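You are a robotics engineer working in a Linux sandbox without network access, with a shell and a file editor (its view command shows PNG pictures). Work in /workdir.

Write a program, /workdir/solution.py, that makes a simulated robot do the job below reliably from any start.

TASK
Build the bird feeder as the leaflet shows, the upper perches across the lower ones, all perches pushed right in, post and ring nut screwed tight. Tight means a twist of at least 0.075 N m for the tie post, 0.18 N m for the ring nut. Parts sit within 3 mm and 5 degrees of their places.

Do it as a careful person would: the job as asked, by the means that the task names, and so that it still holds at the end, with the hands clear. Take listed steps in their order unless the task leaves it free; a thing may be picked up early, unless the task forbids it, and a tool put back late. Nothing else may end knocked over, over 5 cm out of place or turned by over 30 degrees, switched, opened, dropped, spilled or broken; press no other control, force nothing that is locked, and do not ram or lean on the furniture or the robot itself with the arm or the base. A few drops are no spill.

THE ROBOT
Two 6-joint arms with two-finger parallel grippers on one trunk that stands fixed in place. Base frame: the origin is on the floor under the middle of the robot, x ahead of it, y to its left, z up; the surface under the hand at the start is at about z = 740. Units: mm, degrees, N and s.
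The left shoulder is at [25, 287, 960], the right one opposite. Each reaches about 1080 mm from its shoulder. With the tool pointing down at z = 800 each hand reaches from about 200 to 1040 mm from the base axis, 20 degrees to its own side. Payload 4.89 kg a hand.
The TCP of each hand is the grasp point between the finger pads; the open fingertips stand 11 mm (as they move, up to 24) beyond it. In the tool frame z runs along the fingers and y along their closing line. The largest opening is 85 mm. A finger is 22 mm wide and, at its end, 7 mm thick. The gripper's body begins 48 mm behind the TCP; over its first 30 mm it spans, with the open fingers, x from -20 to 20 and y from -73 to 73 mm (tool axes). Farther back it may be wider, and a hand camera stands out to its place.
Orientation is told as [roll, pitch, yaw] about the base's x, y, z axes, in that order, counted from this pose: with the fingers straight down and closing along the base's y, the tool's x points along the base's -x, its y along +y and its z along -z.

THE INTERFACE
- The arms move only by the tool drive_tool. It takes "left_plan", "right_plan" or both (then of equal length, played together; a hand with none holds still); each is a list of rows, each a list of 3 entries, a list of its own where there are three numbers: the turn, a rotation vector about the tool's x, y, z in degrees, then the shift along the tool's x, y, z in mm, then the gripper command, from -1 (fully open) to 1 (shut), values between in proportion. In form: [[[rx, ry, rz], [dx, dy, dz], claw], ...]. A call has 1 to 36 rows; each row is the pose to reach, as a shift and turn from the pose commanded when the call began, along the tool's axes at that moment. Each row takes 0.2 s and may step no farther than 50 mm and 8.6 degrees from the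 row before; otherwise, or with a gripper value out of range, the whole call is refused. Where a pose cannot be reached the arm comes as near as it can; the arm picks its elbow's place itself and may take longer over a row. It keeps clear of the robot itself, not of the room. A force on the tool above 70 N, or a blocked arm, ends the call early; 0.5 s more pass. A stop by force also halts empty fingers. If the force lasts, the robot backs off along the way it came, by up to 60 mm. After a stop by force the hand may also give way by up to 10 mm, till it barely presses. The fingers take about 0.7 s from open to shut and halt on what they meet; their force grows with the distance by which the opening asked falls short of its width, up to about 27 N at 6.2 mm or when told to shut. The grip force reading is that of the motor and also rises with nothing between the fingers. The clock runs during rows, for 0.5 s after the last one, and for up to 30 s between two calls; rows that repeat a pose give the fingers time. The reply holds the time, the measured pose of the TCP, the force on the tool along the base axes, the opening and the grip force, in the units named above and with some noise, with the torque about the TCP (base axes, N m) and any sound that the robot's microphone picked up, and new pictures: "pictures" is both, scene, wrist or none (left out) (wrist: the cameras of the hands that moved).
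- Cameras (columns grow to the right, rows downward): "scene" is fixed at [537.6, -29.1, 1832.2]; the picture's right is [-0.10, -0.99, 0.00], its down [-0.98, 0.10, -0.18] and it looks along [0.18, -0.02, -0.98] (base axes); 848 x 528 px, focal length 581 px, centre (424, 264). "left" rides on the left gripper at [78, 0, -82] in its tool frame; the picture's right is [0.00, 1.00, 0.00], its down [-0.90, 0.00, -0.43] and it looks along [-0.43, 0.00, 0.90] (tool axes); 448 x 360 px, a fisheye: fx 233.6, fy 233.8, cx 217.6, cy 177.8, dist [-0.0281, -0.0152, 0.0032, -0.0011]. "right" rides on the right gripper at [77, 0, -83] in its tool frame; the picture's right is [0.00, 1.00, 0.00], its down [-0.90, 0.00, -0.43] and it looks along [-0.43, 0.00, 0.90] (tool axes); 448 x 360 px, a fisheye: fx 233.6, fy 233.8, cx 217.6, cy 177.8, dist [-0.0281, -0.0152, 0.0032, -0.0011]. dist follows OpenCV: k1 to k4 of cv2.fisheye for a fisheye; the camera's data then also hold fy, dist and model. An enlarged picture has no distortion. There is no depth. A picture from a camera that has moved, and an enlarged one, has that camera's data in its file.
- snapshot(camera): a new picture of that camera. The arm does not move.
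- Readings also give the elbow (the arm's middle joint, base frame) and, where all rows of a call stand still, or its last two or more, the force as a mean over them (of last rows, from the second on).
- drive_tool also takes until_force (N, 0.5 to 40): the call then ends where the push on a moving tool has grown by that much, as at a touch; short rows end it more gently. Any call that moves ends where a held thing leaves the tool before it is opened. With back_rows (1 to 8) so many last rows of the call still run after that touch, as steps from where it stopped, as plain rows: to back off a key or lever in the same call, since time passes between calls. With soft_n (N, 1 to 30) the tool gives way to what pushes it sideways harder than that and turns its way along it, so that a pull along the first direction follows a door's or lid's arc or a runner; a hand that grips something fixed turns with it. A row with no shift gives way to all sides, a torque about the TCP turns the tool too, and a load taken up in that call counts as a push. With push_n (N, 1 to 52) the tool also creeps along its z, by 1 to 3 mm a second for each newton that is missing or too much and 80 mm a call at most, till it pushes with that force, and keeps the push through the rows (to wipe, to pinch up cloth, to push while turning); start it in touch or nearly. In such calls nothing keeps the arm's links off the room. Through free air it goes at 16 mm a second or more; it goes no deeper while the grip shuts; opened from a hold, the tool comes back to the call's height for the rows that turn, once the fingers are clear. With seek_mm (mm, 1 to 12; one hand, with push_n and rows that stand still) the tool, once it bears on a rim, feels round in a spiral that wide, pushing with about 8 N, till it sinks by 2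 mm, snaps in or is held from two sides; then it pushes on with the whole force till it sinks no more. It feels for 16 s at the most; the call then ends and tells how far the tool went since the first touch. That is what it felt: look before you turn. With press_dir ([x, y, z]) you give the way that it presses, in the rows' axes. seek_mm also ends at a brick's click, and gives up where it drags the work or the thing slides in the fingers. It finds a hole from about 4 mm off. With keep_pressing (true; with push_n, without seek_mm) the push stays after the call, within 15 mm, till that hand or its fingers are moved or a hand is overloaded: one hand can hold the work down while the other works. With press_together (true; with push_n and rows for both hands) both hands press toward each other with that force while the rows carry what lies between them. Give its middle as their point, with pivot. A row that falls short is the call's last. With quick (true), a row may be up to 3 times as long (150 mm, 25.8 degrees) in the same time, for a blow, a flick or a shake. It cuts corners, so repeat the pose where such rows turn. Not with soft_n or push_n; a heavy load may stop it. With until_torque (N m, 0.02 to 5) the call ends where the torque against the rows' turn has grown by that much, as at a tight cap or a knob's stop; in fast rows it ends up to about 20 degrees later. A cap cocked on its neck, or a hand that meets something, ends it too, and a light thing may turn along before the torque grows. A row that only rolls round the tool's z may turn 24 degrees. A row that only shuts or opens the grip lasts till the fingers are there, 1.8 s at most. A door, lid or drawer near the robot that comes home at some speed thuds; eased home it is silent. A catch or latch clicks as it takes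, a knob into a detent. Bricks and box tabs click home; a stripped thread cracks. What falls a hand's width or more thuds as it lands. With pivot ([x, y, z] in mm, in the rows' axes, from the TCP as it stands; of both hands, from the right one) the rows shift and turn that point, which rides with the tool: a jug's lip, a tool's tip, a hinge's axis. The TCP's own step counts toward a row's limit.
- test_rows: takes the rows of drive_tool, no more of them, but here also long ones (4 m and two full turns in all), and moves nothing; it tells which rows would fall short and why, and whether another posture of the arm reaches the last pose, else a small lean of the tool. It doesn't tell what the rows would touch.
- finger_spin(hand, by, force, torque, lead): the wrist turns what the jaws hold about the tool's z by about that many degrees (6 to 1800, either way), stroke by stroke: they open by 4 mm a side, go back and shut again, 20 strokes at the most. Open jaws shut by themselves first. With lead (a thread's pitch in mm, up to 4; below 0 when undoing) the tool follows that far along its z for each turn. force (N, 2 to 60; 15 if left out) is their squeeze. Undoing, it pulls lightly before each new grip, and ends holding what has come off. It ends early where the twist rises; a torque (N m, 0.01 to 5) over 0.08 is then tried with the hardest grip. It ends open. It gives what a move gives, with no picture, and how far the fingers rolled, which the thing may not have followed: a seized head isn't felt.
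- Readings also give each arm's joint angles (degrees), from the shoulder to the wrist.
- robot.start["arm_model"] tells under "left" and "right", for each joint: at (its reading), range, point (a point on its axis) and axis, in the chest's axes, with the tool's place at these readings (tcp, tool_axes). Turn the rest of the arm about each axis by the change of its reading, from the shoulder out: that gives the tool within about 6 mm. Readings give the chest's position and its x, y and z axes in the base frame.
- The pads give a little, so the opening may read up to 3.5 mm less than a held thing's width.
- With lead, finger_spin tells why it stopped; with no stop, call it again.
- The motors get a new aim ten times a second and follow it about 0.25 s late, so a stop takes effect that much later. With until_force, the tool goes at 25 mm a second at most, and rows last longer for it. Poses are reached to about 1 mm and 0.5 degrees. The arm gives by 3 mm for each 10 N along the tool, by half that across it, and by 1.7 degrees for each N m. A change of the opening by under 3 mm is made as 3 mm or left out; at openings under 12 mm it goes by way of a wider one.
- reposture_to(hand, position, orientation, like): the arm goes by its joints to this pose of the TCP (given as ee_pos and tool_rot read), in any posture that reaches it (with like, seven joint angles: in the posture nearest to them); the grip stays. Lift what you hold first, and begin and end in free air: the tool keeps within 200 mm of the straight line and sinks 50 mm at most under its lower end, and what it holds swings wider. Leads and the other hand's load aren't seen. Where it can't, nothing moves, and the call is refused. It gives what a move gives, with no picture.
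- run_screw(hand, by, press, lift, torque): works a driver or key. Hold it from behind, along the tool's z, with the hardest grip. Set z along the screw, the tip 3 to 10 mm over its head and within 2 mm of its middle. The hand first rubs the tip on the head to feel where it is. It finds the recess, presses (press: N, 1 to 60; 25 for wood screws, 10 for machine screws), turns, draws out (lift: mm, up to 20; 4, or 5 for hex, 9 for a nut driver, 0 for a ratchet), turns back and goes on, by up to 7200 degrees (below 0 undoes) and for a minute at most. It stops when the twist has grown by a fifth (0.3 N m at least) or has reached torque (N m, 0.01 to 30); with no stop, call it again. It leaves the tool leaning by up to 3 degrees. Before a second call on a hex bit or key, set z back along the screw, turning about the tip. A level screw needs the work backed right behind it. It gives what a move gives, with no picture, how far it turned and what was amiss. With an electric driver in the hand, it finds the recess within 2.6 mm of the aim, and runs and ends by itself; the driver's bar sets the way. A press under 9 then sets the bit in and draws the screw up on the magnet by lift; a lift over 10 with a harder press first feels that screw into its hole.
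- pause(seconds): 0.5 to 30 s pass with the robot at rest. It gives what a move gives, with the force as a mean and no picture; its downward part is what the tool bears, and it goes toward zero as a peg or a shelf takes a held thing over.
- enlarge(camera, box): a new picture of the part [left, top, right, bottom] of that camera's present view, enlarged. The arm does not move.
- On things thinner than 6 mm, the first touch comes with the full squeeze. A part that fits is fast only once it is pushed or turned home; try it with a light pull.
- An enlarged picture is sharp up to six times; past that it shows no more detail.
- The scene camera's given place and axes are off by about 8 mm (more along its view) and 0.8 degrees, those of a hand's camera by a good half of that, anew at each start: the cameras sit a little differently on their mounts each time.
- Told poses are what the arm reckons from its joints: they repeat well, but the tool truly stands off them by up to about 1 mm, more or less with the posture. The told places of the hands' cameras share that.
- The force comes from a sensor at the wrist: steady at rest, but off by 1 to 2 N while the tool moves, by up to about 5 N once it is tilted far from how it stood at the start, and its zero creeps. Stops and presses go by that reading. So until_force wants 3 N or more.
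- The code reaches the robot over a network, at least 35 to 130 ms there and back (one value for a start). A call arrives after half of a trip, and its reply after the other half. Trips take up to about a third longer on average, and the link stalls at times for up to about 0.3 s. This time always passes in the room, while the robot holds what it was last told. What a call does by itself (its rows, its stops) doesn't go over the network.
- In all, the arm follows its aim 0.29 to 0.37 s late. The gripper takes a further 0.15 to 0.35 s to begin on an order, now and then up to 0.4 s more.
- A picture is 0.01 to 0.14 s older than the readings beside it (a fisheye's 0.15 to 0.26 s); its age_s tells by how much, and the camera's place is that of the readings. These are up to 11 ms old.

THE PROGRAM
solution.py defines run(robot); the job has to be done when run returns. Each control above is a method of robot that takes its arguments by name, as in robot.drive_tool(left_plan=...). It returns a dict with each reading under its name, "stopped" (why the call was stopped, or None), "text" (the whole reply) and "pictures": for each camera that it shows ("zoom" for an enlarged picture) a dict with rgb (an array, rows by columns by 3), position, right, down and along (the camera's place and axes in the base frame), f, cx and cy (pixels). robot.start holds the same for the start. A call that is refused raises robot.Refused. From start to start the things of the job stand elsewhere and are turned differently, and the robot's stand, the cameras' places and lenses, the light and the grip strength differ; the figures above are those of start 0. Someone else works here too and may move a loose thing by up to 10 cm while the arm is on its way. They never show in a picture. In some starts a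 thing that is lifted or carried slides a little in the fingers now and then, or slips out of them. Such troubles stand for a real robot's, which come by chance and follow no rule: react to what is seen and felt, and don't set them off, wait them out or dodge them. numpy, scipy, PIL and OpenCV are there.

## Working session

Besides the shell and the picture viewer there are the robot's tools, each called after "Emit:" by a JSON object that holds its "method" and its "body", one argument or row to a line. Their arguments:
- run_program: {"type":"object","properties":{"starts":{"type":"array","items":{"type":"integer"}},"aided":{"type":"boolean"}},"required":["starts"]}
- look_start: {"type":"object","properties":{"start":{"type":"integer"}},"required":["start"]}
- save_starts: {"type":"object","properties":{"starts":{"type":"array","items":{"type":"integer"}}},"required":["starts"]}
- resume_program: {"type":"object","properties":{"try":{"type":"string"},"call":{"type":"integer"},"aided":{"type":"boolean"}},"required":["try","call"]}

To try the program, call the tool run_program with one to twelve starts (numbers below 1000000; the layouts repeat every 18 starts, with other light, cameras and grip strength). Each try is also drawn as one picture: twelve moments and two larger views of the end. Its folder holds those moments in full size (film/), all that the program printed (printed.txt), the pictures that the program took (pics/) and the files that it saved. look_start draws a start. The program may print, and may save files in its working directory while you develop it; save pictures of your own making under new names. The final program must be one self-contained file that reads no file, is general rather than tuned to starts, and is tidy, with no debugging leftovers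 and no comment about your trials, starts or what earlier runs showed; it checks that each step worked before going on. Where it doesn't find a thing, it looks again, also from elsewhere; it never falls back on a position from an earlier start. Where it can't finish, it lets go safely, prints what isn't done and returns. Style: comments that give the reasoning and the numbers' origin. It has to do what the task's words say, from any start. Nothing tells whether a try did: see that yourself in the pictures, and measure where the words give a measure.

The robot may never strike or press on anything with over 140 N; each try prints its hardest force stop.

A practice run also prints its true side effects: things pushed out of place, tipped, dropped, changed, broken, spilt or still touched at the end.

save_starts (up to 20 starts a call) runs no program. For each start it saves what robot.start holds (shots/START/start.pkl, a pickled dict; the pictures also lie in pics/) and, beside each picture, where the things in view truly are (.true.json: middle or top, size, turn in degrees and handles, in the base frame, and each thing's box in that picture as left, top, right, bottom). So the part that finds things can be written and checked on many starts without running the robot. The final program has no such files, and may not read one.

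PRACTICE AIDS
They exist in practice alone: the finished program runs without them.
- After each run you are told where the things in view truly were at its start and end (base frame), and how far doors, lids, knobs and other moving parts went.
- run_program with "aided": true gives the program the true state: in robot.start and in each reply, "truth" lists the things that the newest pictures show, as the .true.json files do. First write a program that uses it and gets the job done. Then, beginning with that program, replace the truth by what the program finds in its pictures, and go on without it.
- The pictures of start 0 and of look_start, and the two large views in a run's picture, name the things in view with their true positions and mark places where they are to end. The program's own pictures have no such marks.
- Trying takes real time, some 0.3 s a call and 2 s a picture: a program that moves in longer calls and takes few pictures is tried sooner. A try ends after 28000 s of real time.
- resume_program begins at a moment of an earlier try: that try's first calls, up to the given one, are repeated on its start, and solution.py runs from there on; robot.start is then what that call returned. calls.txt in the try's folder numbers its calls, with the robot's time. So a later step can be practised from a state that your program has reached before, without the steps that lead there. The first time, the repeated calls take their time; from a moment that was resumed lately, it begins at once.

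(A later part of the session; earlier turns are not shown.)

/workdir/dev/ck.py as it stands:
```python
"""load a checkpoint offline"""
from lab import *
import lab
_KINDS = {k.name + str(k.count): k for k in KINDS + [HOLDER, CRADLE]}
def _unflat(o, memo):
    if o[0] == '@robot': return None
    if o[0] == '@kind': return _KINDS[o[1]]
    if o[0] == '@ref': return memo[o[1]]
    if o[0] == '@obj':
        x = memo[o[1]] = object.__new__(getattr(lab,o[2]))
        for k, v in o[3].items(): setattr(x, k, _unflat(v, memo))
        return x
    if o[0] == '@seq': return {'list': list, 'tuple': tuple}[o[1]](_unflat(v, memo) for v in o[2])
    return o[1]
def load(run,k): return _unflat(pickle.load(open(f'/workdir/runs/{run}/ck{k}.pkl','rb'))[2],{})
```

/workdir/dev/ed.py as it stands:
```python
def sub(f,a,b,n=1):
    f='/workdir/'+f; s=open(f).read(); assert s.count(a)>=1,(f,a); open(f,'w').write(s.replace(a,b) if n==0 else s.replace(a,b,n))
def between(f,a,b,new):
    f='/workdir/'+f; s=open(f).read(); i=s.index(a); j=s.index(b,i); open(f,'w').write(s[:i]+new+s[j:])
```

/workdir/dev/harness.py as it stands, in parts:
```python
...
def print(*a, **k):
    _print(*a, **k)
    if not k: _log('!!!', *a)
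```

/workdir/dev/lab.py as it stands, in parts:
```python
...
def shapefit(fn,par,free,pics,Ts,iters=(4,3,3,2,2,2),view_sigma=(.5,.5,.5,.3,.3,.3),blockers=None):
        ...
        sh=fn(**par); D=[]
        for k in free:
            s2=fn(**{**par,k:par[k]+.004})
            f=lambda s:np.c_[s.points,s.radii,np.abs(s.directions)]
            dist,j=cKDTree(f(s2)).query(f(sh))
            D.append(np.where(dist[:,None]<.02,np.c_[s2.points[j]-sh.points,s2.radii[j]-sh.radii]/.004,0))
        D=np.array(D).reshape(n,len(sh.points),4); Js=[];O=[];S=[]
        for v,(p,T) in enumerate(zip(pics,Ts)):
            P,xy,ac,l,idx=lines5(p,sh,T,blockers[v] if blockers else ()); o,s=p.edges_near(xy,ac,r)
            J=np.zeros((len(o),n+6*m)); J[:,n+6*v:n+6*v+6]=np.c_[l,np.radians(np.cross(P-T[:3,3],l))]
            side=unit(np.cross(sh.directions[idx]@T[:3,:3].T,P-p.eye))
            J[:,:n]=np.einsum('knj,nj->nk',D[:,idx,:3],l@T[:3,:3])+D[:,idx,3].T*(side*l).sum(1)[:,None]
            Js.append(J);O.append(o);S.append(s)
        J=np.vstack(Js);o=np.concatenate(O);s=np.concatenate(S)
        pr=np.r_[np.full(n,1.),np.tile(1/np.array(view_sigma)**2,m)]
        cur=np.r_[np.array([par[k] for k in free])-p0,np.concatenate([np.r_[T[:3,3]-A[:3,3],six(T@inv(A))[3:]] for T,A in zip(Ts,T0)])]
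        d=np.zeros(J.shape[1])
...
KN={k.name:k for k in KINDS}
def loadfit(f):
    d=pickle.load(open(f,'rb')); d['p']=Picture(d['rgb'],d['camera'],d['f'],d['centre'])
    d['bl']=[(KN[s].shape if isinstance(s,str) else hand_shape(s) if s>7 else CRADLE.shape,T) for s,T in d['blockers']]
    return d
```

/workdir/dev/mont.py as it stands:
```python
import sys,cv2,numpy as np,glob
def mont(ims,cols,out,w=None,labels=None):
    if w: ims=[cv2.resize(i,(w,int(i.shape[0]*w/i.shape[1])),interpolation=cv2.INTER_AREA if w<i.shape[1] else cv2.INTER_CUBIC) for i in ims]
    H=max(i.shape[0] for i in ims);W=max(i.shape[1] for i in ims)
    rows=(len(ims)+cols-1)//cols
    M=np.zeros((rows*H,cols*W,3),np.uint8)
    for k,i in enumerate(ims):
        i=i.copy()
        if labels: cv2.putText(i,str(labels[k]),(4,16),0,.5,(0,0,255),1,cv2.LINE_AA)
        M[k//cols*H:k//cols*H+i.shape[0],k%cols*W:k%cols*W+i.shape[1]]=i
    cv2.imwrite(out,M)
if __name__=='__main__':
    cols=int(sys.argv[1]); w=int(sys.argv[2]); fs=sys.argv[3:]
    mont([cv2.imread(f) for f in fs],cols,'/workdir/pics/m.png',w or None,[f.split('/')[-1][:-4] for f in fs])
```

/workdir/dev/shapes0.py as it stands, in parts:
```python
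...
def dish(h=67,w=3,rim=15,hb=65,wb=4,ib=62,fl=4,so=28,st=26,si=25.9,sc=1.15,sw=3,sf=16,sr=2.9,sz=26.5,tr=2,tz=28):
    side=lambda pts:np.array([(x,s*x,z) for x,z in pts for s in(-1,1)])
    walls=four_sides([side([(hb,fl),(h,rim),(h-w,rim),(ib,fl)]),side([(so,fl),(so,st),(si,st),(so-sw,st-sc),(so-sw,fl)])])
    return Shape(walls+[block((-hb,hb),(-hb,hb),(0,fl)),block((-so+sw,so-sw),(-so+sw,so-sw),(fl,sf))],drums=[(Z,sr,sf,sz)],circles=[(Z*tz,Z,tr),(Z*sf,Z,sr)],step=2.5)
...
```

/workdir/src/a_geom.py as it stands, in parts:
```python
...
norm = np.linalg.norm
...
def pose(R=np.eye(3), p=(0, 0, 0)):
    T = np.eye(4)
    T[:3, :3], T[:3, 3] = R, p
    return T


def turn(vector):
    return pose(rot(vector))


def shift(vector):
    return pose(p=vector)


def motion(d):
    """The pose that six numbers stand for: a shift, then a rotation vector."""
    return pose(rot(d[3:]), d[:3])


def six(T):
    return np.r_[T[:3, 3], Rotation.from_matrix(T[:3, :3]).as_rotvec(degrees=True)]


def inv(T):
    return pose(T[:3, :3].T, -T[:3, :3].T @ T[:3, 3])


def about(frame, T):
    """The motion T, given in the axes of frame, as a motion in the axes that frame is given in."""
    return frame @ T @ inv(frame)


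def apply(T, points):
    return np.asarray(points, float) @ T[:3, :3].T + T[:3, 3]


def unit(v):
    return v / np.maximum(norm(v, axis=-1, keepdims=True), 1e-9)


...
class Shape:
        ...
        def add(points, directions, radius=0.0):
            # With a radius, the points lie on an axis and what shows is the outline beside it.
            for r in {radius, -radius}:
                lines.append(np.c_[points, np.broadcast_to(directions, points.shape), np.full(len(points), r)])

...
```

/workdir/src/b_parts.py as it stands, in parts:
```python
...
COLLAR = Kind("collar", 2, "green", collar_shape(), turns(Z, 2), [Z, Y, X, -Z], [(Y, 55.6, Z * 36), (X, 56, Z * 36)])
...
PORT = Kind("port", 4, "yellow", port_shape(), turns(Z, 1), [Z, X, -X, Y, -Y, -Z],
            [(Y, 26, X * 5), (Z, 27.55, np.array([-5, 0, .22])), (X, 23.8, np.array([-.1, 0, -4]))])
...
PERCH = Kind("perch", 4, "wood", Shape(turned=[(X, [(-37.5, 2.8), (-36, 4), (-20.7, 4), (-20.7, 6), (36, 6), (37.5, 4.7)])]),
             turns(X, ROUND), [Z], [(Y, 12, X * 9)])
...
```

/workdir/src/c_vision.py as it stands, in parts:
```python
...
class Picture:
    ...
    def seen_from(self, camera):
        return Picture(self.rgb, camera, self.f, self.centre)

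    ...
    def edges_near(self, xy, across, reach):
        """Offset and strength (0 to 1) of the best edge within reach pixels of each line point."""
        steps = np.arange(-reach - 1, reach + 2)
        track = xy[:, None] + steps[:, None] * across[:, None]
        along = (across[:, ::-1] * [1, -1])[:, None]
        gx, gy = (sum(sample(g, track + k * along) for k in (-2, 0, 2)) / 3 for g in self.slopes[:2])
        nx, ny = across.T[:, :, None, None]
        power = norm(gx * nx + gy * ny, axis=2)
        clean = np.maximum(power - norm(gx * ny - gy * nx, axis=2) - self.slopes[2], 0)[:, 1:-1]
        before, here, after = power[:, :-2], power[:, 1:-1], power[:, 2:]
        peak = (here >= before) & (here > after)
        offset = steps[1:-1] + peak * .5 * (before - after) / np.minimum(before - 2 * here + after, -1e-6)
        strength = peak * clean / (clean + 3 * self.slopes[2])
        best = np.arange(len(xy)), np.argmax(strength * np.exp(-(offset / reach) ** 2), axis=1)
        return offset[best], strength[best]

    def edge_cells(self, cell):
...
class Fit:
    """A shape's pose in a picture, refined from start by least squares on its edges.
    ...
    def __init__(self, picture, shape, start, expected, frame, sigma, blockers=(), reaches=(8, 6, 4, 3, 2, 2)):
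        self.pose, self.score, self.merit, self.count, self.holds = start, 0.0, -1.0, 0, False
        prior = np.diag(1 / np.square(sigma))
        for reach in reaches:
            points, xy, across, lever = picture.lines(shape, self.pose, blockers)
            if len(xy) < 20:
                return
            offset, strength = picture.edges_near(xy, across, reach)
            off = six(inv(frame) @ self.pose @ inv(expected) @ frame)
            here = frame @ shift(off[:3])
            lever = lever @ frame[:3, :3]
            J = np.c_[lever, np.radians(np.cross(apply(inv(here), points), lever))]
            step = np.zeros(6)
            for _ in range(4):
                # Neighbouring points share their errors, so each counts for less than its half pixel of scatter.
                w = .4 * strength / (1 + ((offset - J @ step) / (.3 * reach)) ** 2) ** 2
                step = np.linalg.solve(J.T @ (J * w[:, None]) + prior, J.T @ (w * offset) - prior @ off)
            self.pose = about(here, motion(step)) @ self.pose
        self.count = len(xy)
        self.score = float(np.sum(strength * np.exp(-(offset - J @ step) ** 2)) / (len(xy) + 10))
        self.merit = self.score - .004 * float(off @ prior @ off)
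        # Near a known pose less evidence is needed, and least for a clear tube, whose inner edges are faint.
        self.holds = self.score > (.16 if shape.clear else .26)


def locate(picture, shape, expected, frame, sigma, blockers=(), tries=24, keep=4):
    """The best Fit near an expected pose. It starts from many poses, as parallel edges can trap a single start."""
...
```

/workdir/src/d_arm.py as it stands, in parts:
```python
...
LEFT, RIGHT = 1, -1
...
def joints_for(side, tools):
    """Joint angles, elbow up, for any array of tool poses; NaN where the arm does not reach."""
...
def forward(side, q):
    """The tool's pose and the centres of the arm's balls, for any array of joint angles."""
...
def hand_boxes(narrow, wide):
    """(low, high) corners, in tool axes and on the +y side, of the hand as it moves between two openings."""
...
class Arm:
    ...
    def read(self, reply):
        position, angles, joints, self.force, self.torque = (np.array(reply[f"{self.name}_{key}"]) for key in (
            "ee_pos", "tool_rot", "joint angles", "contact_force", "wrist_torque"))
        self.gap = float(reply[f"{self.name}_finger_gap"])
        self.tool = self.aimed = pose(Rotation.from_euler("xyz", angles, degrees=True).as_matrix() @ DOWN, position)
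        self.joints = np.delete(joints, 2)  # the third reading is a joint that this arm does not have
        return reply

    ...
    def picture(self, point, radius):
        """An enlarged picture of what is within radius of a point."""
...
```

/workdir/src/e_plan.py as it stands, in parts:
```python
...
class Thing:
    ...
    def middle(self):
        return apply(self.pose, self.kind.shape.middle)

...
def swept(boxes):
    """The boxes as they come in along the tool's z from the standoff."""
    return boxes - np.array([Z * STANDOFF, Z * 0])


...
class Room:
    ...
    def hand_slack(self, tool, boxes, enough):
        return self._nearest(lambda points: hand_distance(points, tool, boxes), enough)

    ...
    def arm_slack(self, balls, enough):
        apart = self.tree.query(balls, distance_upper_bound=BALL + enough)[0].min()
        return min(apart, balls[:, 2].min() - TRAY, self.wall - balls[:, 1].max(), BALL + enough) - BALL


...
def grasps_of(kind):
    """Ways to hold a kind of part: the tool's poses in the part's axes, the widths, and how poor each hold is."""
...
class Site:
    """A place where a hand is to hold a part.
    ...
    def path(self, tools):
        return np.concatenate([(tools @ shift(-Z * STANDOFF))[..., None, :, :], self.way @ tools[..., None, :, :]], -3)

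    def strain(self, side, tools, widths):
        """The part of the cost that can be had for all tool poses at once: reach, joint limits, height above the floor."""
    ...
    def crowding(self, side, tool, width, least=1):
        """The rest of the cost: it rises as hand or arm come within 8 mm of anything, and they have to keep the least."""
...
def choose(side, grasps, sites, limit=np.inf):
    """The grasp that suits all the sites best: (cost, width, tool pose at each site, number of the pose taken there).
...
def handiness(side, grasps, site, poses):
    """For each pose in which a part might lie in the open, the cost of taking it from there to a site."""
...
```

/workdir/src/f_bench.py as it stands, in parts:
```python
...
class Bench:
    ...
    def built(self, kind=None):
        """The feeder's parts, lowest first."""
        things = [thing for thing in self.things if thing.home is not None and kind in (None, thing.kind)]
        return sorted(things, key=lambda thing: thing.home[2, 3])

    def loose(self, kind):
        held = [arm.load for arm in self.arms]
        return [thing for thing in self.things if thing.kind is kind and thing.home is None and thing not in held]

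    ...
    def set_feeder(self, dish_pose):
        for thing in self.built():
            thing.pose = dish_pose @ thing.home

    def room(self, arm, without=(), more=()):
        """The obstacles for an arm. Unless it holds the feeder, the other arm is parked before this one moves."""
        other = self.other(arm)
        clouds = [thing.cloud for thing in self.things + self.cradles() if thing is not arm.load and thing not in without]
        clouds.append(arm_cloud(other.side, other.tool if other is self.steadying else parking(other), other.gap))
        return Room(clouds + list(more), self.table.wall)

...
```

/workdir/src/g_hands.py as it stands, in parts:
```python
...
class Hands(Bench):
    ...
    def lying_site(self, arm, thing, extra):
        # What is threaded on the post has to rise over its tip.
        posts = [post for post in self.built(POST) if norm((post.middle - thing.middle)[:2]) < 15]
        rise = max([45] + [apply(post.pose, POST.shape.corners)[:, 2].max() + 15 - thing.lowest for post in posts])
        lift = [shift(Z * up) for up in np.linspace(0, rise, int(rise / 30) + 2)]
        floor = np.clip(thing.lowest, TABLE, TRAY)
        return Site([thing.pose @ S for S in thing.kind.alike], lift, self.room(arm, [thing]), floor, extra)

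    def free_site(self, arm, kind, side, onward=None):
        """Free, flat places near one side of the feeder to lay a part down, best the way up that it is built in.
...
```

View /workdir/pics/m.png

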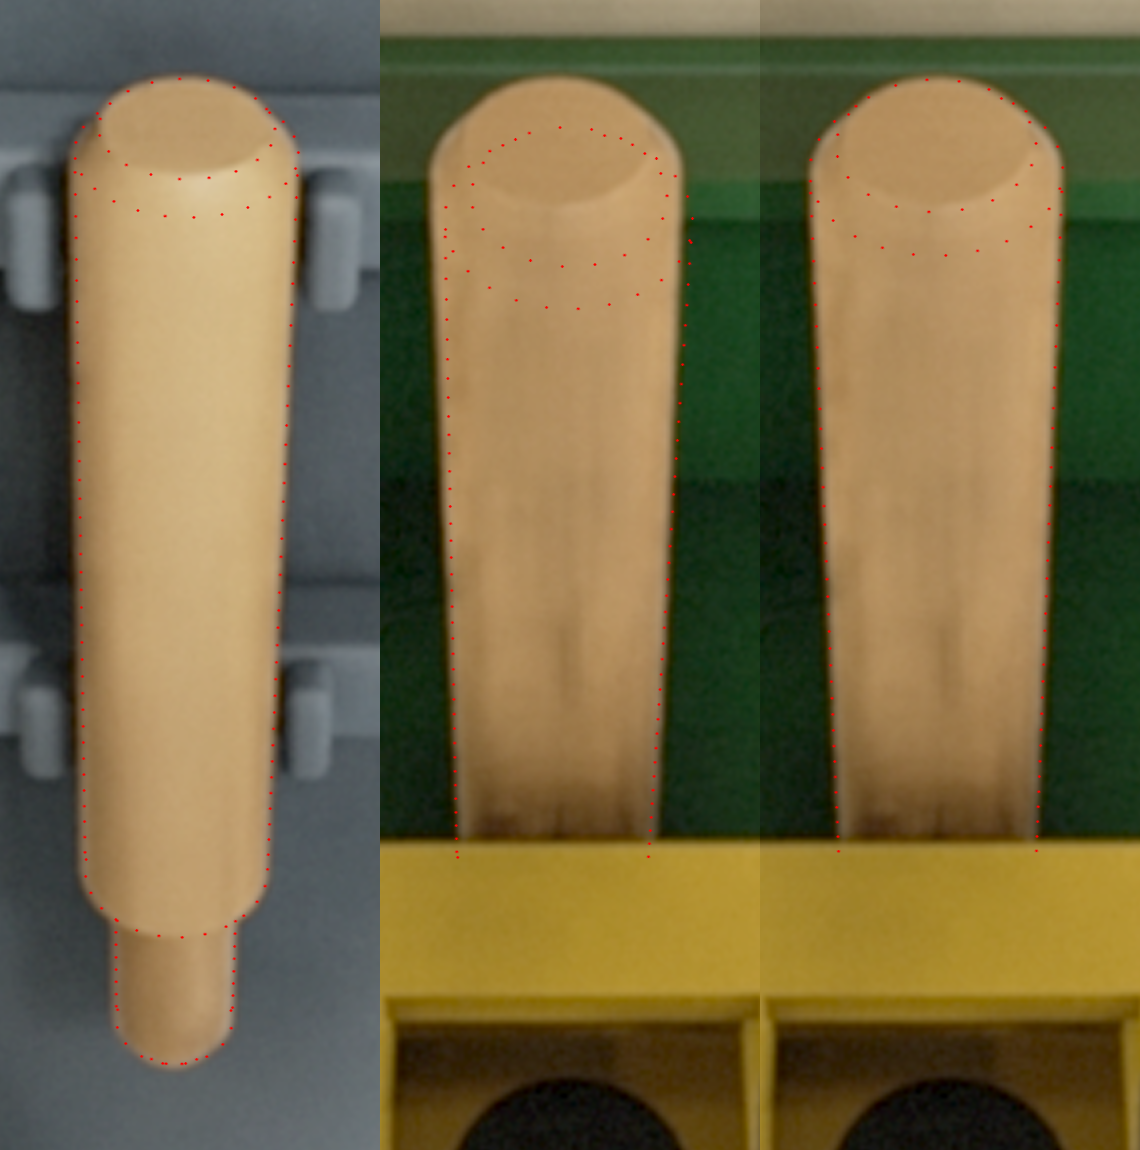

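```bash
cd /workdir/dev; cat > bias.py <<'E'
from lab import *
import re,collections
def old(self):
    tone = cv2.GaussianBlur(np.sqrt(self.rgb.astype(np.float32) + 10), (0, 0), .9)
    gx, gy = (cv2.Sobel(tone, cv2.CV_32F, *d, scale=1 / 8) for d in ((1, 0), (0, 1)))
    return gx, gy, float(np.median(np.sqrt((gx ** 2 + gy ** 2).sum(2)))) + .005
def mk(sg):
  def new(self):
    rgb=self.rgb.astype(np.float32)
    tone, grain = cv2.GaussianBlur(rgb, (0, 0), .9), 2*np.sqrt(cv2.GaussianBlur(rgb,(0,0),sg)+10)
    gx, gy = (cv2.Sobel(tone, cv2.CV_32F, *d, scale=1 / 8)/grain for d in ((1, 0), (0, 1)))
    return gx, gy, float(np.median(np.sqrt((gx ** 2 + gy ** 2).sum(2)))) + .005
  return new
V=[old,mk(3),mk(6)]
res=collections.defaultdict(list)
for s in (54,56,63,57,64,70):
    seen=set()
    for l in open(f'/workdir/runs/021_start{s}/log.txt'):
        m=re.match(r'\s+#(\d+) fit (.+?) (\d\.\d\d) n(\d+) at \[(.*?)\].*vs truth \[(.*?)\]',l)
        if not m or (m[1],m[2]) in seen or float(m[3])<.33 or m[2] in('feeder','leaflet','post'): continue
        seen.add((m[1],m[2])); f=f'/workdir/runs/021_start{s}/fits/{int(m[1]):04d}_{m[2].replace(" ","")}.pkl'
        if not os.path.exists(f): continue
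        d=loadfit(f); p=d['p']
        if p.eye[2]>1500 or len([1 for k in res[m[2],s]])>13: continue
        tr=np.array(m[5].split(),float)-np.array(m[6].split(),float); sh=KN[m[2]].shape; row=[]
        for v in V:
            q=p.seen_from(p.camera); q.slopes=v(q); T=d['pose']; c=apply(T,sh.middle)
            fit=Fit(q,sh,T,T,shift(c),[5,5,5,4,4,4],d['bl'],reaches=(4,3,3,2,2,2,2))
            row+=[(apply(fit.pose,sh.middle)-tr)@unit(p.eye-c),fit.score]
        res[m[2],s].append(row)
for k in sorted(res):
    r=np.array(res[k]); 
    if len(r): print(k,len(r),'nearer',np.median(r[:,::2],0).round(1),'score',r[:,1::2].mean(0).round(2))
E
OMP_NUM_THREADS=1 python3 bias.py
```

```text
('collar', 54) 4 nearer [1.3 1.3 1.3] score [0.38 0.39 0.4 ]
('collar', 56) 14 nearer [-0.9 -0.8 -0.8] score [0.44 0.45 0.46]
('collar', 57) 14 nearer [0.5 0.5 0.6] score [0.5 0.5 0.5]
('collar', 63) 12 nearer [1.2 1.2 1.2] score [0.44 0.43 0.43]
('collar', 64) 13 nearer [1.  1.  1.1] score [0.41 0.41 0.42]
('collar', 70) 14 nearer [-0.4 -0.4 -0.3] score [0.41 0.41 0.42]
('dish', 54) 14 nearer [0.5 0.5 0.6] score [0.48 0.48 0.49]
('dish', 56) 14 nearer [-0.7 -0.8 -0.7] score [0.52 0.52 0.52]
('dish', 57) 14 nearer [-0.7 -0.7 -0.7] score [0.48 0.48 0.48]
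('dish', 63) 14 nearer [0.2 0.1 0.1] score [0.54 0.53 0.53]
('dish', 64) 14 nearer [-1.3 -1.4 -1.4] score [0.51 0.51 0.51]
('dish', 70) 14 nearer [-1.1 -1.1 -1. ] score [0.51 0.5  0.51]
('perch', 54) 13 nearer [5.4 5.1 4.6] score [0.58 0.58 0.58]
('perch', 56) 12 nearer [ 0.1  0.1 -0.1] score [0.56 0.56 0.56]
('perch', 57) 11 nearer [1.2 1.1 0.7] score [0.46 0.46 0.46]
('perch', 63) 12 nearer [1.3 1.4 1.3] score [0.53 0.53 0.53]
('perch', 64) 6 nearer [2.1 2.3 2. ] score [0.55 0.54 0.54]
('perch', 70) 12 nearer [0.2 0.2 0. ] score [0.56 0.56 0.56]
('port', 54) 6 nearer [1.9 1.8 1.7] score [0.52 0.53 0.55]
('port', 56) 14 nearer [0.8 0.7 0.6] score [0.6  0.61 0.62]
('port', 57) 14 nearer [1.3 1.2 1.2] score [0.63 0.63 0.63]
('port', 63) 14 nearer [1.4 1.4 1.3] score [0.62 0.62 0.62]
('port', 64) 14 nearer [1.4 1.4 1.4] score [0.61 0.61 0.62]
('port', 70) 14 nearer [1.2 1.1 0.9] score [0.55 0.57 0.58]
('roof', 56) 5 nearer [0.6 0.6 0.7] score [0.56 0.56 0.56]
('roof', 57) 4 nearer [1.8 1.8 1.8] score [0.44 0.43 0.44]
('roof', 63) 5 nearer [1.6 1.5 1.6] score [0.42 0.42 0.42]
('roof', 64) 1 nearer [1.5 1.5 1.5] score [0.57 0.57 0.57]
('roof', 70) 6 nearer [0.3 0.3 0.3] score [0.56 0.55 0.56]
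('tube', 54) 1 nearer [2.  2.  1.8] score [0.33 0.34 0.35]
('tube', 56) 5 nearer [-0.1 -0.1 -0.1] score [0.51 0.51 0.52]
('tube', 57) 14 nearer [4.  4.1 4.1] score [0.52 0.52 0.52]
('tube', 63) 4 nearer [1. 1. 1.] score [0.48 0.48 0.48]
('tube', 64) 3 nearer [2.2 2.2 2.2] score [0.4  0.4  0.41]
('tube', 70) 5 nearer [1.3 1.3 1.2] score [0.4  0.41 0.42]
('washer', 56) 4 nearer [-0.3 -0.3 -0.3] score [0.56 0.55 0.55]
('washer', 57) 14 nearer [0.7 0.2 0.6] score [0.76 0.76 0.76]
('washer', 63) 5 nearer [0.8 0.8 0.8] score [0.55 0.55 0.54]
('washer', 70) 4 nearer [-0.2 -0.3 -0.2] score [0.6  0.6  0.58]
```

```bash
cd /workdir/dev; python3 - <<'E'
s=open('bias.py').read()
s=s.replace("V=[old,mk(3),mk(6)]",'''def mk2(sg,g):
  def new(self):
    lin=(self.rgb.astype(np.float32)+10)**g
    tone, grain = cv2.GaussianBlur(lin, (0, 0), .9), 2*g*cv2.GaussianBlur(lin,(0,0),sg)**(1-.5/g)
    gx, gy = (cv2.Sobel(tone, cv2.CV_32F, *d, scale=1 / 8)/grain for d in ((1, 0), (0, 1)))
    return gx, gy, float(np.median(np.sqrt((gx ** 2 + gy ** 2).sum(2)))) + .005
  return new
V=[old,mk2(5,1.6),mk2(6,2.2),mk2(12,2.2)]''').replace("m[2] in('feeder','leaflet','post')","m[2] not in('perch','port','washer')")
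open('bias2.py','w').write(s)
E
OMP_NUM_THREADS=1 python3 bias2.py; cd ..; for s in 54 56 63 57 64 70; do echo $s $(grep -h "^  #.* r 1 " runs/021_start$s/log.txt | grep -o "g1[0-3]\.[0-9]" | sort | uniq -c | tr '\n' ' '); done
```

```text
('perch', 54) 13 nearer [5.4 3.9 2.9 2.5] score [0.58 0.58 0.57 0.58]
('perch', 56) 12 nearer [ 0.1 -0.3 -0.8 -1.1] score [0.56 0.56 0.55 0.55]
('perch', 57) 11 nearer [ 1.2  0.5 -0.  -0.4] score [0.46 0.45 0.43 0.42]
('perch', 63) 12 nearer [1.3 1.2 1.2 0.9] score [0.53 0.52 0.51 0.51]
('perch', 64) 6 nearer [2.1 1.8 1.5 1.1] score [0.55 0.54 0.53 0.53]
('perch', 70) 12 nearer [ 0.2 -0.1 -0.3 -0.7] score [0.56 0.55 0.54 0.53]
('port', 54) 6 nearer [1.9 1.6 1.4 1.3] score [0.52 0.56 0.57 0.58]
('port', 56) 14 nearer [0.8 0.5 0.4 0.4] score [0.6  0.63 0.62 0.62]
('port', 57) 14 nearer [1.3 1.2 1.2 1.2] score [0.63 0.62 0.61 0.61]
('port', 63) 14 nearer [1.4 1.3 1.2 1.1] score [0.62 0.61 0.6  0.6 ]
('port', 64) 14 nearer [1.4 1.3 1.2 1.1] score [0.61 0.62 0.6  0.6 ]
('port', 70) 14 nearer [1.2 0.9 0.7 0.6] score [0.55 0.61 0.61 0.61]
('washer', 56) 4 nearer [-0.3 -0.2 -0.2 -0.1] score [0.56 0.54 0.52 0.5 ]
('washer', 57) 14 nearer [0.7 0.3 0.5 1. ] score [0.76 0.75 0.74 0.71]
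('washer', 63) 5 nearer [0.8 0.8 1.1 1. ] score [0.55 0.54 0.52 0.51]
('washer', 70) 4 nearer [-0.2 -0.2 -0.1 -0.1] score [0.6  0.57 0.53 0.51]
54 10 g11.6 4 g12.8
56 4 g11.5 1 g12.5 2 g12.8
63 4 g11.7 7 g12.8
57 4 g11.5 7 g12.7
64 2 g11.5 6 g12.9
70 4 g11.6 2 g12.8
```

```bash
cd /workdir; cp -r src dev/src_021; python3 - <<'E'
exec(open('dev/ed.py').read())
f='src/c_vision.py'
sub(f,'''        """Offset and strength (0 to 1) of the best edge within reach pixels of each line point."""''',
 '''        """Offset, strength (0 to 1) and rise in brightness (-1 to 1) of the best edge within reach pixels of each line point."""''')
sub(f,'''        power = norm(gx * nx + gy * ny, axis=2)
''','''        slope = gx * nx + gy * ny
        power = norm(slope, axis=2)
''')
sub(f,'''        return offset[best], strength[best]
''','''        return offset[best], strength[best], strength[best] * unit(slope[:, 1:-1][best]).sum(1) / np.sqrt(3)
''')
sub(f,'''        prior = np.diag(1 / np.square(sigma))
''','''        # A blurred camera moves edges up to a pixel to their dark side, which would pass for nearness: a seventh unknown.
        prior = np.diag(1 / np.square(np.r_[sigma, .6]))
''')
sub(f,'''            offset, strength = picture.edges_near(xy, across, reach)
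            off = six(inv(frame) @ self.pose @ inv(expected) @ frame)
''','''            offset, strength, rise = picture.edges_near(xy, across, reach)
            off = np.r_[six(inv(frame) @ self.pose @ inv(expected) @ frame), 0]
''')
sub(f,'''np.radians(np.cross(apply(inv(here), points), lever))]
            step = np.zeros(6)
''','''np.radians(np.cross(apply(inv(here), points), lever)), rise]
            step = np.zeros(7)
''')
sub(f,'''about(here, motion(step)) @ self.pose''','''about(here, motion(step[:6])) @ self.pose''')
s=open('dev/lab.py').read().replace("o,s=p.edges_near(xy,ac,r)","o,s,_=p.edges_near(xy,ac,r)"); open('dev/lab.py','w').write(s)
s=open('dev/bias.py').read().replace("V=[old,mk(3),mk(6)]","V=[old]"); open('dev/bias2.py','w').write(s)
E
cd dev; OMP_NUM_THREADS=1 python3 bias2.py | awk '{k=$1; a[k]=a[k] " | " $2 $5 $6 $7 $8 $9} END{for(k in a) print k a[k]}' | sed 's/score/ /g'; python3 - <<'E'
from lab import *
for n in ('0179','0201','0219','0255'):
    d=loadfit(f'/workdir/runs/021_start54/fits/{n}_perch.pkl')
    for sg in ([.6,.6,.6,.5,.5,.5],[.6,3.6,.6,.5,.5,.5],[3,3,5,5,5,5]):
        f=locate(d['p'],PERCH.shape,d['expected'],d['frame'],sg,d['bl'],16,3); print(n,round(f.score,2),six(inv(d['frame'])@f.pose@inv(d['expected'])@d['frame']))
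E
```

```text
('roof', | 56)[0.7] [0.59] | 57)[1.9] [0.46] | 63)[1.6] [0.43] | 64)[1.4] [0.57] | 70)[0.4] [0.57]
('perch', | 54)[5.2] [0.58] | 56)[-0.8] [0.57] | 57)[0.4] [0.47] | 63)[0.7] [0.53] | 64)[0.7] [0.55] | 70)[-0.5] [0.56]
('tube', | 54)[0.9] [0.34] | 56)[-0.3] [0.53] | 57)[4.] [0.52] | 63)[0.9] [0.48] | 64)[1.9] [0.41] | 70)[0.9] [0.43]
('dish', | 54)[0.8] [0.51] | 56)[-0.6] [0.53] | 57)[-0.6] [0.49] | 63)[0.1] [0.54] | 64)[-1.3] [0.52] | 70)[-0.9] [0.52]
('port', | 54)[1.6] [0.57] | 56)[0.5] [0.63] | 57)[1.2] [0.64] | 63)[1.4] [0.62] | 64)[1.3] [0.62] | 70)[0.9] [0.61]
('washer', | 56)[-0.3] [0.56] | 57)[0.9] [0.76] | 63)[0.6] [0.55] | 70)[-0.2] [0.6]
('collar', | 54)[1.6] [0.43] | 56)[-0.6] [0.48] | 57)[0.8] [0.51] | 63)[1.3] [0.44] | 64)[1.2] [0.44] | 70)[-0.] [0.47]
0179 0.66 [ 0.02 -0.21 -0.12 -0.04 -0.   -0.  ]
0179 0.66 [ 0.03 -0.35  0.02 -0.09 -0.01 -0.  ]
0179 0.64 [ 0.11 -1.05  0.79 -0.6  -0.07 -0.  ]
0201 0.52 [-0.42  0.04  0.1   0.    0.   -0.04]
0201 0.55 [-0.42 -1.27  0.06  0.01  0.   -0.02]
0201 0.57 [-0.44 -1.17  1.22  3.23  0.05  0.  ]
0219 0.47 [ 0.09  0.01  0.1  -0.01  0.    0.71]
0219 0.57 [ 0.13 -3.05 -0.    0.02 -0.    0.71]
0219 0.61 [ 0.05 -2.42  0.87  2.61 -0.01  0.92]
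0255 0.49 [ 0.09 -0.03  0.08 -0.01  0.    0.67]
0255 0.58 [ 0.12 -2.67  0.03  0.02 -0.    0.67]
0255 0.62 [ 0.05 -2.27  0.91  2.29 -0.01  0.87]
```

```bash
cd /workdir; for s in 56 63 57 64 70; do echo "$s: $(W=230 ./lg 021_start$s 0 | grep '^ left\|^===' | awk '/^===/{printf " |%s:",substr($3,1,4)} /left/{printf " %s@%s",$2,$3}')"; done; W=200 ./lg 021_start64 11 | grep -v "^ #[0-9]* [0-9]*s . [0-9] p" | head -60
```

```text
56:  |firs: |dish: |post: 8.3@8 -0.3@8 |coll: -0.1@8 |port: 0.4@8 |port: 0.5@8 |perc: -1.5@6 |perc: -1.9@6 |tube: 0.5@8 |coll: -0.0@8 |port: 25.6@8 0.8@8 |port: 0.5@8 |perc: -0.9@6 |perc: -0.7@6 |tube: 0.5@8 |roof: 1.7@8 |wash: -0.6@8 |ring: 1.1@8 |end:
63:  |firs: |dish: |post: -0.2@8 |coll: 0.0@8 |port: -0.0@8 |port: -0.3@8 |perc: -1.6@6 |perc: -1.7@6 |tube: 0.5@8 |coll: 0.3@8 |port: 0.2@8 |port: 0.4@8 |perc: -1.4@6 |perc: -1.3@6 |tube: 0.5@8 |roof: 0.9@8 |wash: -1.0@8 |ring: 5.0@8 1.6@8
57:  |firs: |dish: |post: -0.1@8 |coll: -0.2@8 |port: -0.3@8 |port: 0.2@8 |perc: -2.2@6 |perc: -1.6@6 |tube: 0.1@8 |coll: 0.3@8 |port: 0.1@8 |port: 0.0@8 |perc: -1.1@6 |perc: -0.8@6 |tube: 8.0@8 0.2@8 |roof: 1.7@8 |wash: -1.1@8 |ring:
64:  |firs: |dish: |post: 4.7@8 -0.5@8 |coll: -0.2@8 |port: -0.1@8 |port: -0.0@8 |perc: -1.3@6 |perc: -2.0@6 |tube: 0.6@8 |coll: -0.2@8 |port: 1.0@8 |port:
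70:  |firs: |dish: |post: -0.2@8 |coll: -0.0@8 |port: 0.5@8 |port: 0.5@8 |perc: -1.6@6 |perc: -1.6@6 |tube: 8.4@8 0.2@8 |coll: 0.6@8 |port: 0.8@8 |port: 4.3@8 4.1@20 3.4@35 4.4@8 4.2@20 3.9@35 4.4@8 4.3@20 4.0@35 3.7@8 4.0@20 3.6@35 0.8@8 |perc: -0.5@6 |perc: -0.5@6 |tube: 8.3@8 0.6@8 |roof: 1.0@8 |wash: -0.7@8 |ring: 1.4@8 |end:
=== 11 port 4 call 320 sim 795s real
 plan R 0.1 z[-0. 0. -1.] x[-0.9 0.5 0. ]
 #321 804s l 33 p[350.8 400.6 980.2] r[0. -0. 0.] F[-0.5 0.3 -1. ] g36.8
 #322 809s r 22 p[729.8 -130.9 1010.3] r[0. -0. -30.] F[-0.4 -0.2 0.3] g23.4
 #323 fit dish 0.51 n433 at [730.6 -133.6 753.9] moved [0.5 -2.2 0.3 0. -0. -0.1] vs truth [-1.4 -0.6 -0.1]
 plan R 0.1 z[-0. 0. -1.] x[-0.9 0.5 0. ]
 #325 814s r 15 {'until_force': 5} p[731.1 -133.7 946.6] r[0. 0. -30.] F[-0.2 -0.1 0.5] g23.4
 #327 822s r 30 p[729.6 -132.1 953.1] r[0. 0. 138.] F[-0.4 0.2 -6. ] g12.9
 #329 826s r 6 {'until_force': 4} p[730.1 -131. 946.9] r[0. 0. 150.] F[-1. 0.4 -3.8] g12.9
 #332 fit dish 0.49 n451 at [728.4 -130.8 753.6] moved [-1.7 -0.5 -0.4 0. 0. -0.2] vs truth [-1.6 -0.8 -0.4]
 plan L None
 plan L 15.3 z[-0. -0. -1.] x[0.3 1. -0. ] z[-0. -0. -1.] x[-0.5 -0.9 0. ]
 plan R None
 plan L 15.3 z[-0. -0. -1.] x[0.3 1. -0. ] z[-0. -0. -1.] x[-0.5 -0.9 0. ]
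 #333 841s r 31 p[348.6 -399.5 980.8] r[0. -0. 0.] F[0. 0. 0.4] g23.4
 #334 849s l 31 p[717.5 5.5 844.7] r[0. -0. -106.] F[-0.1 0.4 -0.8] g36.8
 #335 fit port 0.53 n453 at [718.8 8.1 753.1] moved [0.7 2. -2.7 0.2 -0.3 0.1] vs truth [-1.2 1.1 1.1]
 recognised port 0.52 at [718.8 8.1 753.1] up [1. -0. 0.]
 #335 fit port 0.49 n452 at [718.7 7.8 752.3] moved [0. 0.2 0.4 -0.1 -0. 0.1] vs truth [-1.3 0.8 0.3]
 #336 fit tube 0.43 n599 at [803.3 33.2 769.4] moved [-0.1 1.5 -1.1 0. 0. 0.1] vs truth [-1.7 1.2 1.4]
 plan L 15.7 z[0. -0. -1.] x[0.3 1. -0. ] z[-0. -0. -1.] x[-0.5 -0.9 0. ]
 #338 856s l 16 {'until_force': 5} p[717.4 3.8 775.4] r[-0. 0. -106.] F[-0.3 -0.1 -0.4] g36.8
 plan L None
 plan L 13.3 z[-0. -0. -1.] x[-0.5 -0.9 0. ]
 #341 867s l 31 p[746.8 227.6 828.5] r[-0. 0. 60.] F[-0.2 0.3 -0.8] g25.9
 #342 872s l 25 {'until_force': 4} p[746.4 227.6 784.7] r[-0. 0. 60.] F[-0.3 0.2 0.3] g25.9 STOP: the force on the tool changed by as much as was asked
 plan L None
 plan L 16.1 z[0. -0. -1.] x[-0.5 -0.9 0. ] z[-0. -0. -1.] x[-0. -1. 0.]
 plan R None
 plan L 16.1 z[0. -0. -1.] x[-0.5 -0.9 0. ] z[-0. -0. -1.] x[-0. -1. 0.]
 #346 fit port 0.62 n452 at [744.2 226.4 762.2] moved [0.1 2.5 0.6 0.5 -0. 0.2] vs truth [-0.8 -0.6 1.2]
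 recognised port 0.61 at [744.2 226.4 762.2] up [1. -0. 0.]
 #346 fit port 0.56 n452 at [744.4 226.8 761.4] moved [-0.1 -0.2 0.5 0.2 -0.1 0.1] vs truth [-0.6 -0.2 0.4]
 plan L 16.1 z[0. 0. -1.] x[-0.5 -0.9 -0. ] z[-0. -0. -1.] x[-0. -1. 0.]
 #348 888s l 15 {'until_force': 5} p[744.4 226.9 784.6] r[-0. -0. 60.] F[-0.1 0.4 -0.3] g36.8
 plan L None
 plan L 13.3 z[0. 0. -1.] x[-0.5 -0.9 -0. ]
 #352 899s l 26 {'until_force': 4} p[744.3 223.7 784.8] r[0. -1. 60.] F[0.1 0. 0.5] g25.9 STOP: the force on the tool changed by as much as was asked
 plan L None
 plan L 16.1 z[0. 0. -1.] x[-0.5 -0.9 -0. ] z[-0. -0. -1.] x[-0. -1. 0.]
 plan R None
 plan L 16.1 z[0. 0. -1.] x[-0.5 -0.9 -0. ] z[-0. -0. -1.] x[-0. -1. 0.]
 #355 fit port 0.63 n452 at [742.7 223.6 762.1] moved [-1.5 -0.1 0.6 0.3 -0.1 -0.1] vs truth [-1.3 -0.4 1.1]
 recognised port 0.61 at [742.7 223.6 762.2] up [1. -0. 0.]
 #355 fit port 0.56 n452 at [742.9 223.9 761.4] moved [-0.1 -0.2 0.5 0.2 -0.1 0. ] vs truth [-1.1 -0.1 0.4]
 plan L 16.1 z[0. 0. -1.] x[-0.5 -0.9 -0. ] z[-0. -0. -1.] x[-0. -1. 0.]
 #357 914s l 15 {'until_force': 5} p[742.9 223. 784.7] r[-0. -0. 60.] F[-0.1 0.3 -0.8] g36.8
 plan L None
 plan L 13.3 z[0. 0. -1.] x[-0.5 -0.9 -0. ]
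 #360 924s l 26 {'until_force': 4} p[744. 223.1 784.9] r[-0. -0. 60.] F[0.4 0.4 0.3] g25.9 STOP: the force on the tool changed by as much as was asked
 plan L None
 plan L 16.1 z[0. 0. -1.] x[-0.5 -0.9 -0. ] z[-0. -0. -1.] x[-0. -1. 0.]
 plan R None
 plan L 16.1 z[0. 0. -1.] x[-0.5 -0.9 -0. ] z[-0. -0. -1.] x[-0. -1. 0.]
 #363 fit port 0.66 n452 at [742.9 224.3 762. ] moved [-1. 0.4 0.6 0.1 0. -0.3] vs truth [-1.1 0.3 1. ]
 recognised port 0.64 at [742.9 224.3 762. ] up [1. -0. 0.]
 #363 fit port 0.62 n452 at [743. 224.5 761.5] moved [-0.1 -0.3 0.6 0.2 -0. -0. ] vs truth [-1. 0.5 0.5]
 plan L 16.1 z[0. 0. -1.] x[-0.5 -0.9 -0. ] z[-0. -0. -1.] x[-0. -1. 0.]
 #365 939s l 15 {'until_force': 5} p[743. 225.2 784.7] r[-0. -0. 59.] F[0.2 0.6 -0.5] g37.1
 plan L None
```

```bash
cd /workdir/dev; cat > t64.py <<'E'
from ck import *
job=load('021_start64',11)
d=loadfit('/workdir/runs/021_start64/fits/0346_port.pkl')
port=job.loose(PORT)[0]; port.pose=d['pose']
job.set_feeder(about(shift(job.dish.pose[:3,3]),turn(Z*180))@job.dish.pose)
collar=job.built(COLLAR)[1]
wall=max([collar.home@S for S in COLLAR.alike],key=lambda W:(job.dish.pose@W)[1,0])
homes=[wall@shift([33.17,0,41.55])]
arm=job.left
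site=Site([job.dish.pose@h for h in homes],[shift(Z*d) for d in np.linspace(0,43,3)],job.room(arm))
holds,widths,poor=grasps_of(PORT)
print(len(holds),handiness(LEFT,grasps_of(PORT),site,port.pose[None]), port.lowest)
tools=site.poses[None]@holds[:,None]; st=site.strain(LEFT,tools,widths)[:,0]
ly=job.lying_site(arm,port,None); lt=ly.poses[None]@holds[:,None]; ls=ly.strain(LEFT,lt,widths)[:,0]
for g in np.flatnonzero(np.isfinite(st+ls))[:30]:
    print(g,widths[g],round(poor[g],1),round(st[g],1),round(ls[g],1),site.crowding(LEFT,tools[g,0],widths[g]),ly.crowding(LEFT,lt[g,0],widths[g]),tools[g,0,:3,2])
print(np.isfinite(st).sum(),np.isfinite(ls).sum())
print(choose(LEFT,grasps_of(PORT),[ly,site]))
fs=job.free_site(arm,PORT,LEFT,lambda poses:handiness(LEFT,grasps_of(PORT),site,poses))
print(np.array(fs.bias).reshape(3,6,12).round(0)[0])
E
python3 t64.py
```

```text
4538 [4.78] 749.4650924050453
79 26.0 2.6 0.1 1.1 1.3520602170754792 inf [ 0.   -0.26 -0.97]
80 26.0 2.6 0.1 1.1 1.6786449199107494 inf [ 0.   -0.26 -0.97]
81 26.0 2.6 0.1 1.2 0.9059657050802095 inf [ 0.   -0.26 -0.97]
82 26.0 2.7 0.1 1.2 0.764692466192827 inf [ 0.   -0.26 -0.97]
83 26.0 2.8 0.1 1.1 1.8871620732692351 inf [ 0.   -0.26 -0.97]
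84 26.0 2.8 0.1 1.3 1.2165149460086042 inf [ 0.   -0.26 -0.97]
85 26.0 2.9 0.1 1.2 0.5042399198262436 inf [ 0.   -0.26 -0.97]
86 26.0 3.0 0.1 1.1 2.521729214948659 inf [ 0.   -0.26 -0.97]
87 26.0 3.2 0.1 1.3 0.8554892961576132 inf [ 0.   -0.26 -0.97]
91 26.0 2.9 0.1 0.5 1.5266852932780937 inf [ 0.   -0.5  -0.87]
92 26.0 3.2 0.1 0.5 1.2873975290391455 inf [ 0.   -0.5  -0.87]
93 26.0 3.2 0.1 0.5 0.9648371565772043 inf [ 0.   -0.5  -0.87]
94 26.0 3.2 1.2 0.2 1.5920094347563412 inf [ 0.   -0.87 -0.5 ]
95 26.0 3.3 1.2 0.2 1.1214375646215555 inf [ 0.   -0.87 -0.5 ]
96 26.0 3.2 1.1 0.1 1.5920094347563412 inf [ 0.   -0.87 -0.5 ]
97 26.0 3.3 1.1 0.1 1.1214375646215555 inf [ 0.   -0.87 -0.5 ]
542 95
None
[[26.  7.  6.  6.  6.  6.  6.  6.  6.  6.  6.  8.]
 [15. 14. 14. 15. 34. 34. 34. 34. 15. 14. 14. 15.]
 [34. 34. 34. 34. 34. 34. 34. 34. 34. 34. 34. 34.]
 [34. 34. 34. 34. 34. 34. 34. 34. 34. 34. 34. 34.]
 [34. 34. 34. 34. 34. 34. 34. 34. 34. 34. 34. 34.]
 [41. 41. 41. 41. 41. 41. 41. 41. 41. 41. 41. 41.]]
```

```bash
cd /workdir/dev; cat >> t64.py <<'E'
print([(t.kind.name,t.middle.round()) for t in job.things if t.home is None], job.table.wall)
for g in (79,91,94,96):
    T=lt[g,0]; path=ly.path(T); q=joints_for(LEFT,path); balls=forward(LEFT,q)[1].reshape(-1,3)
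    print(g,T[:3,2],ly.room.arm_slack(balls,30),balls[:,2].min(),ly.room.hand_slack(T,swept(hand_boxes(26,37)),8), q[1])
E
python3 t64.py | tail -5
```

```text
[('leaflet', array([1093.,  -23.,  878.])), ('roof', array([ 928., -454.,  767.])), ('port', array([744., 227., 761.])), ('perch', array([ 767., -339.,  760.])), ('perch', array([ 808., -337.,  762.])), ('holder', array([ 832., -496.,  789.])), ('washer', array([ 758., -431.,  751.])), ('tube', array([803.,  32., 771.])), ('ring nut', array([ 724., -494.,  755.])), ('rack', array([ 851., -342.,  755.])), ('rack', array([ 725., -348.,  755.]))] 532.0
79 [-0.48 -0.84 -0.26] -134.40567874429007 828.3586817550187 8.0 [-10.66  70.16  45.64  48.63  42.6   17.22]
91 [-0.43 -0.75 -0.5 ] -105.47648897337763 879.3087018678463 8.0 [-9.46 60.6  58.51 71.85 47.88 31.8 ]
94 [-0.25 -0.43 -0.87] -7.888353345215137 953.6563771857276 8.0 [  -3.54   47.98   75.74  106.33   65.44 -126.97]
96 [-0.25 -0.43 -0.87] -7.888353345215137 953.6563771857276 8.0 [ -3.54  47.98  75.74 106.33  65.44  53.03]
```

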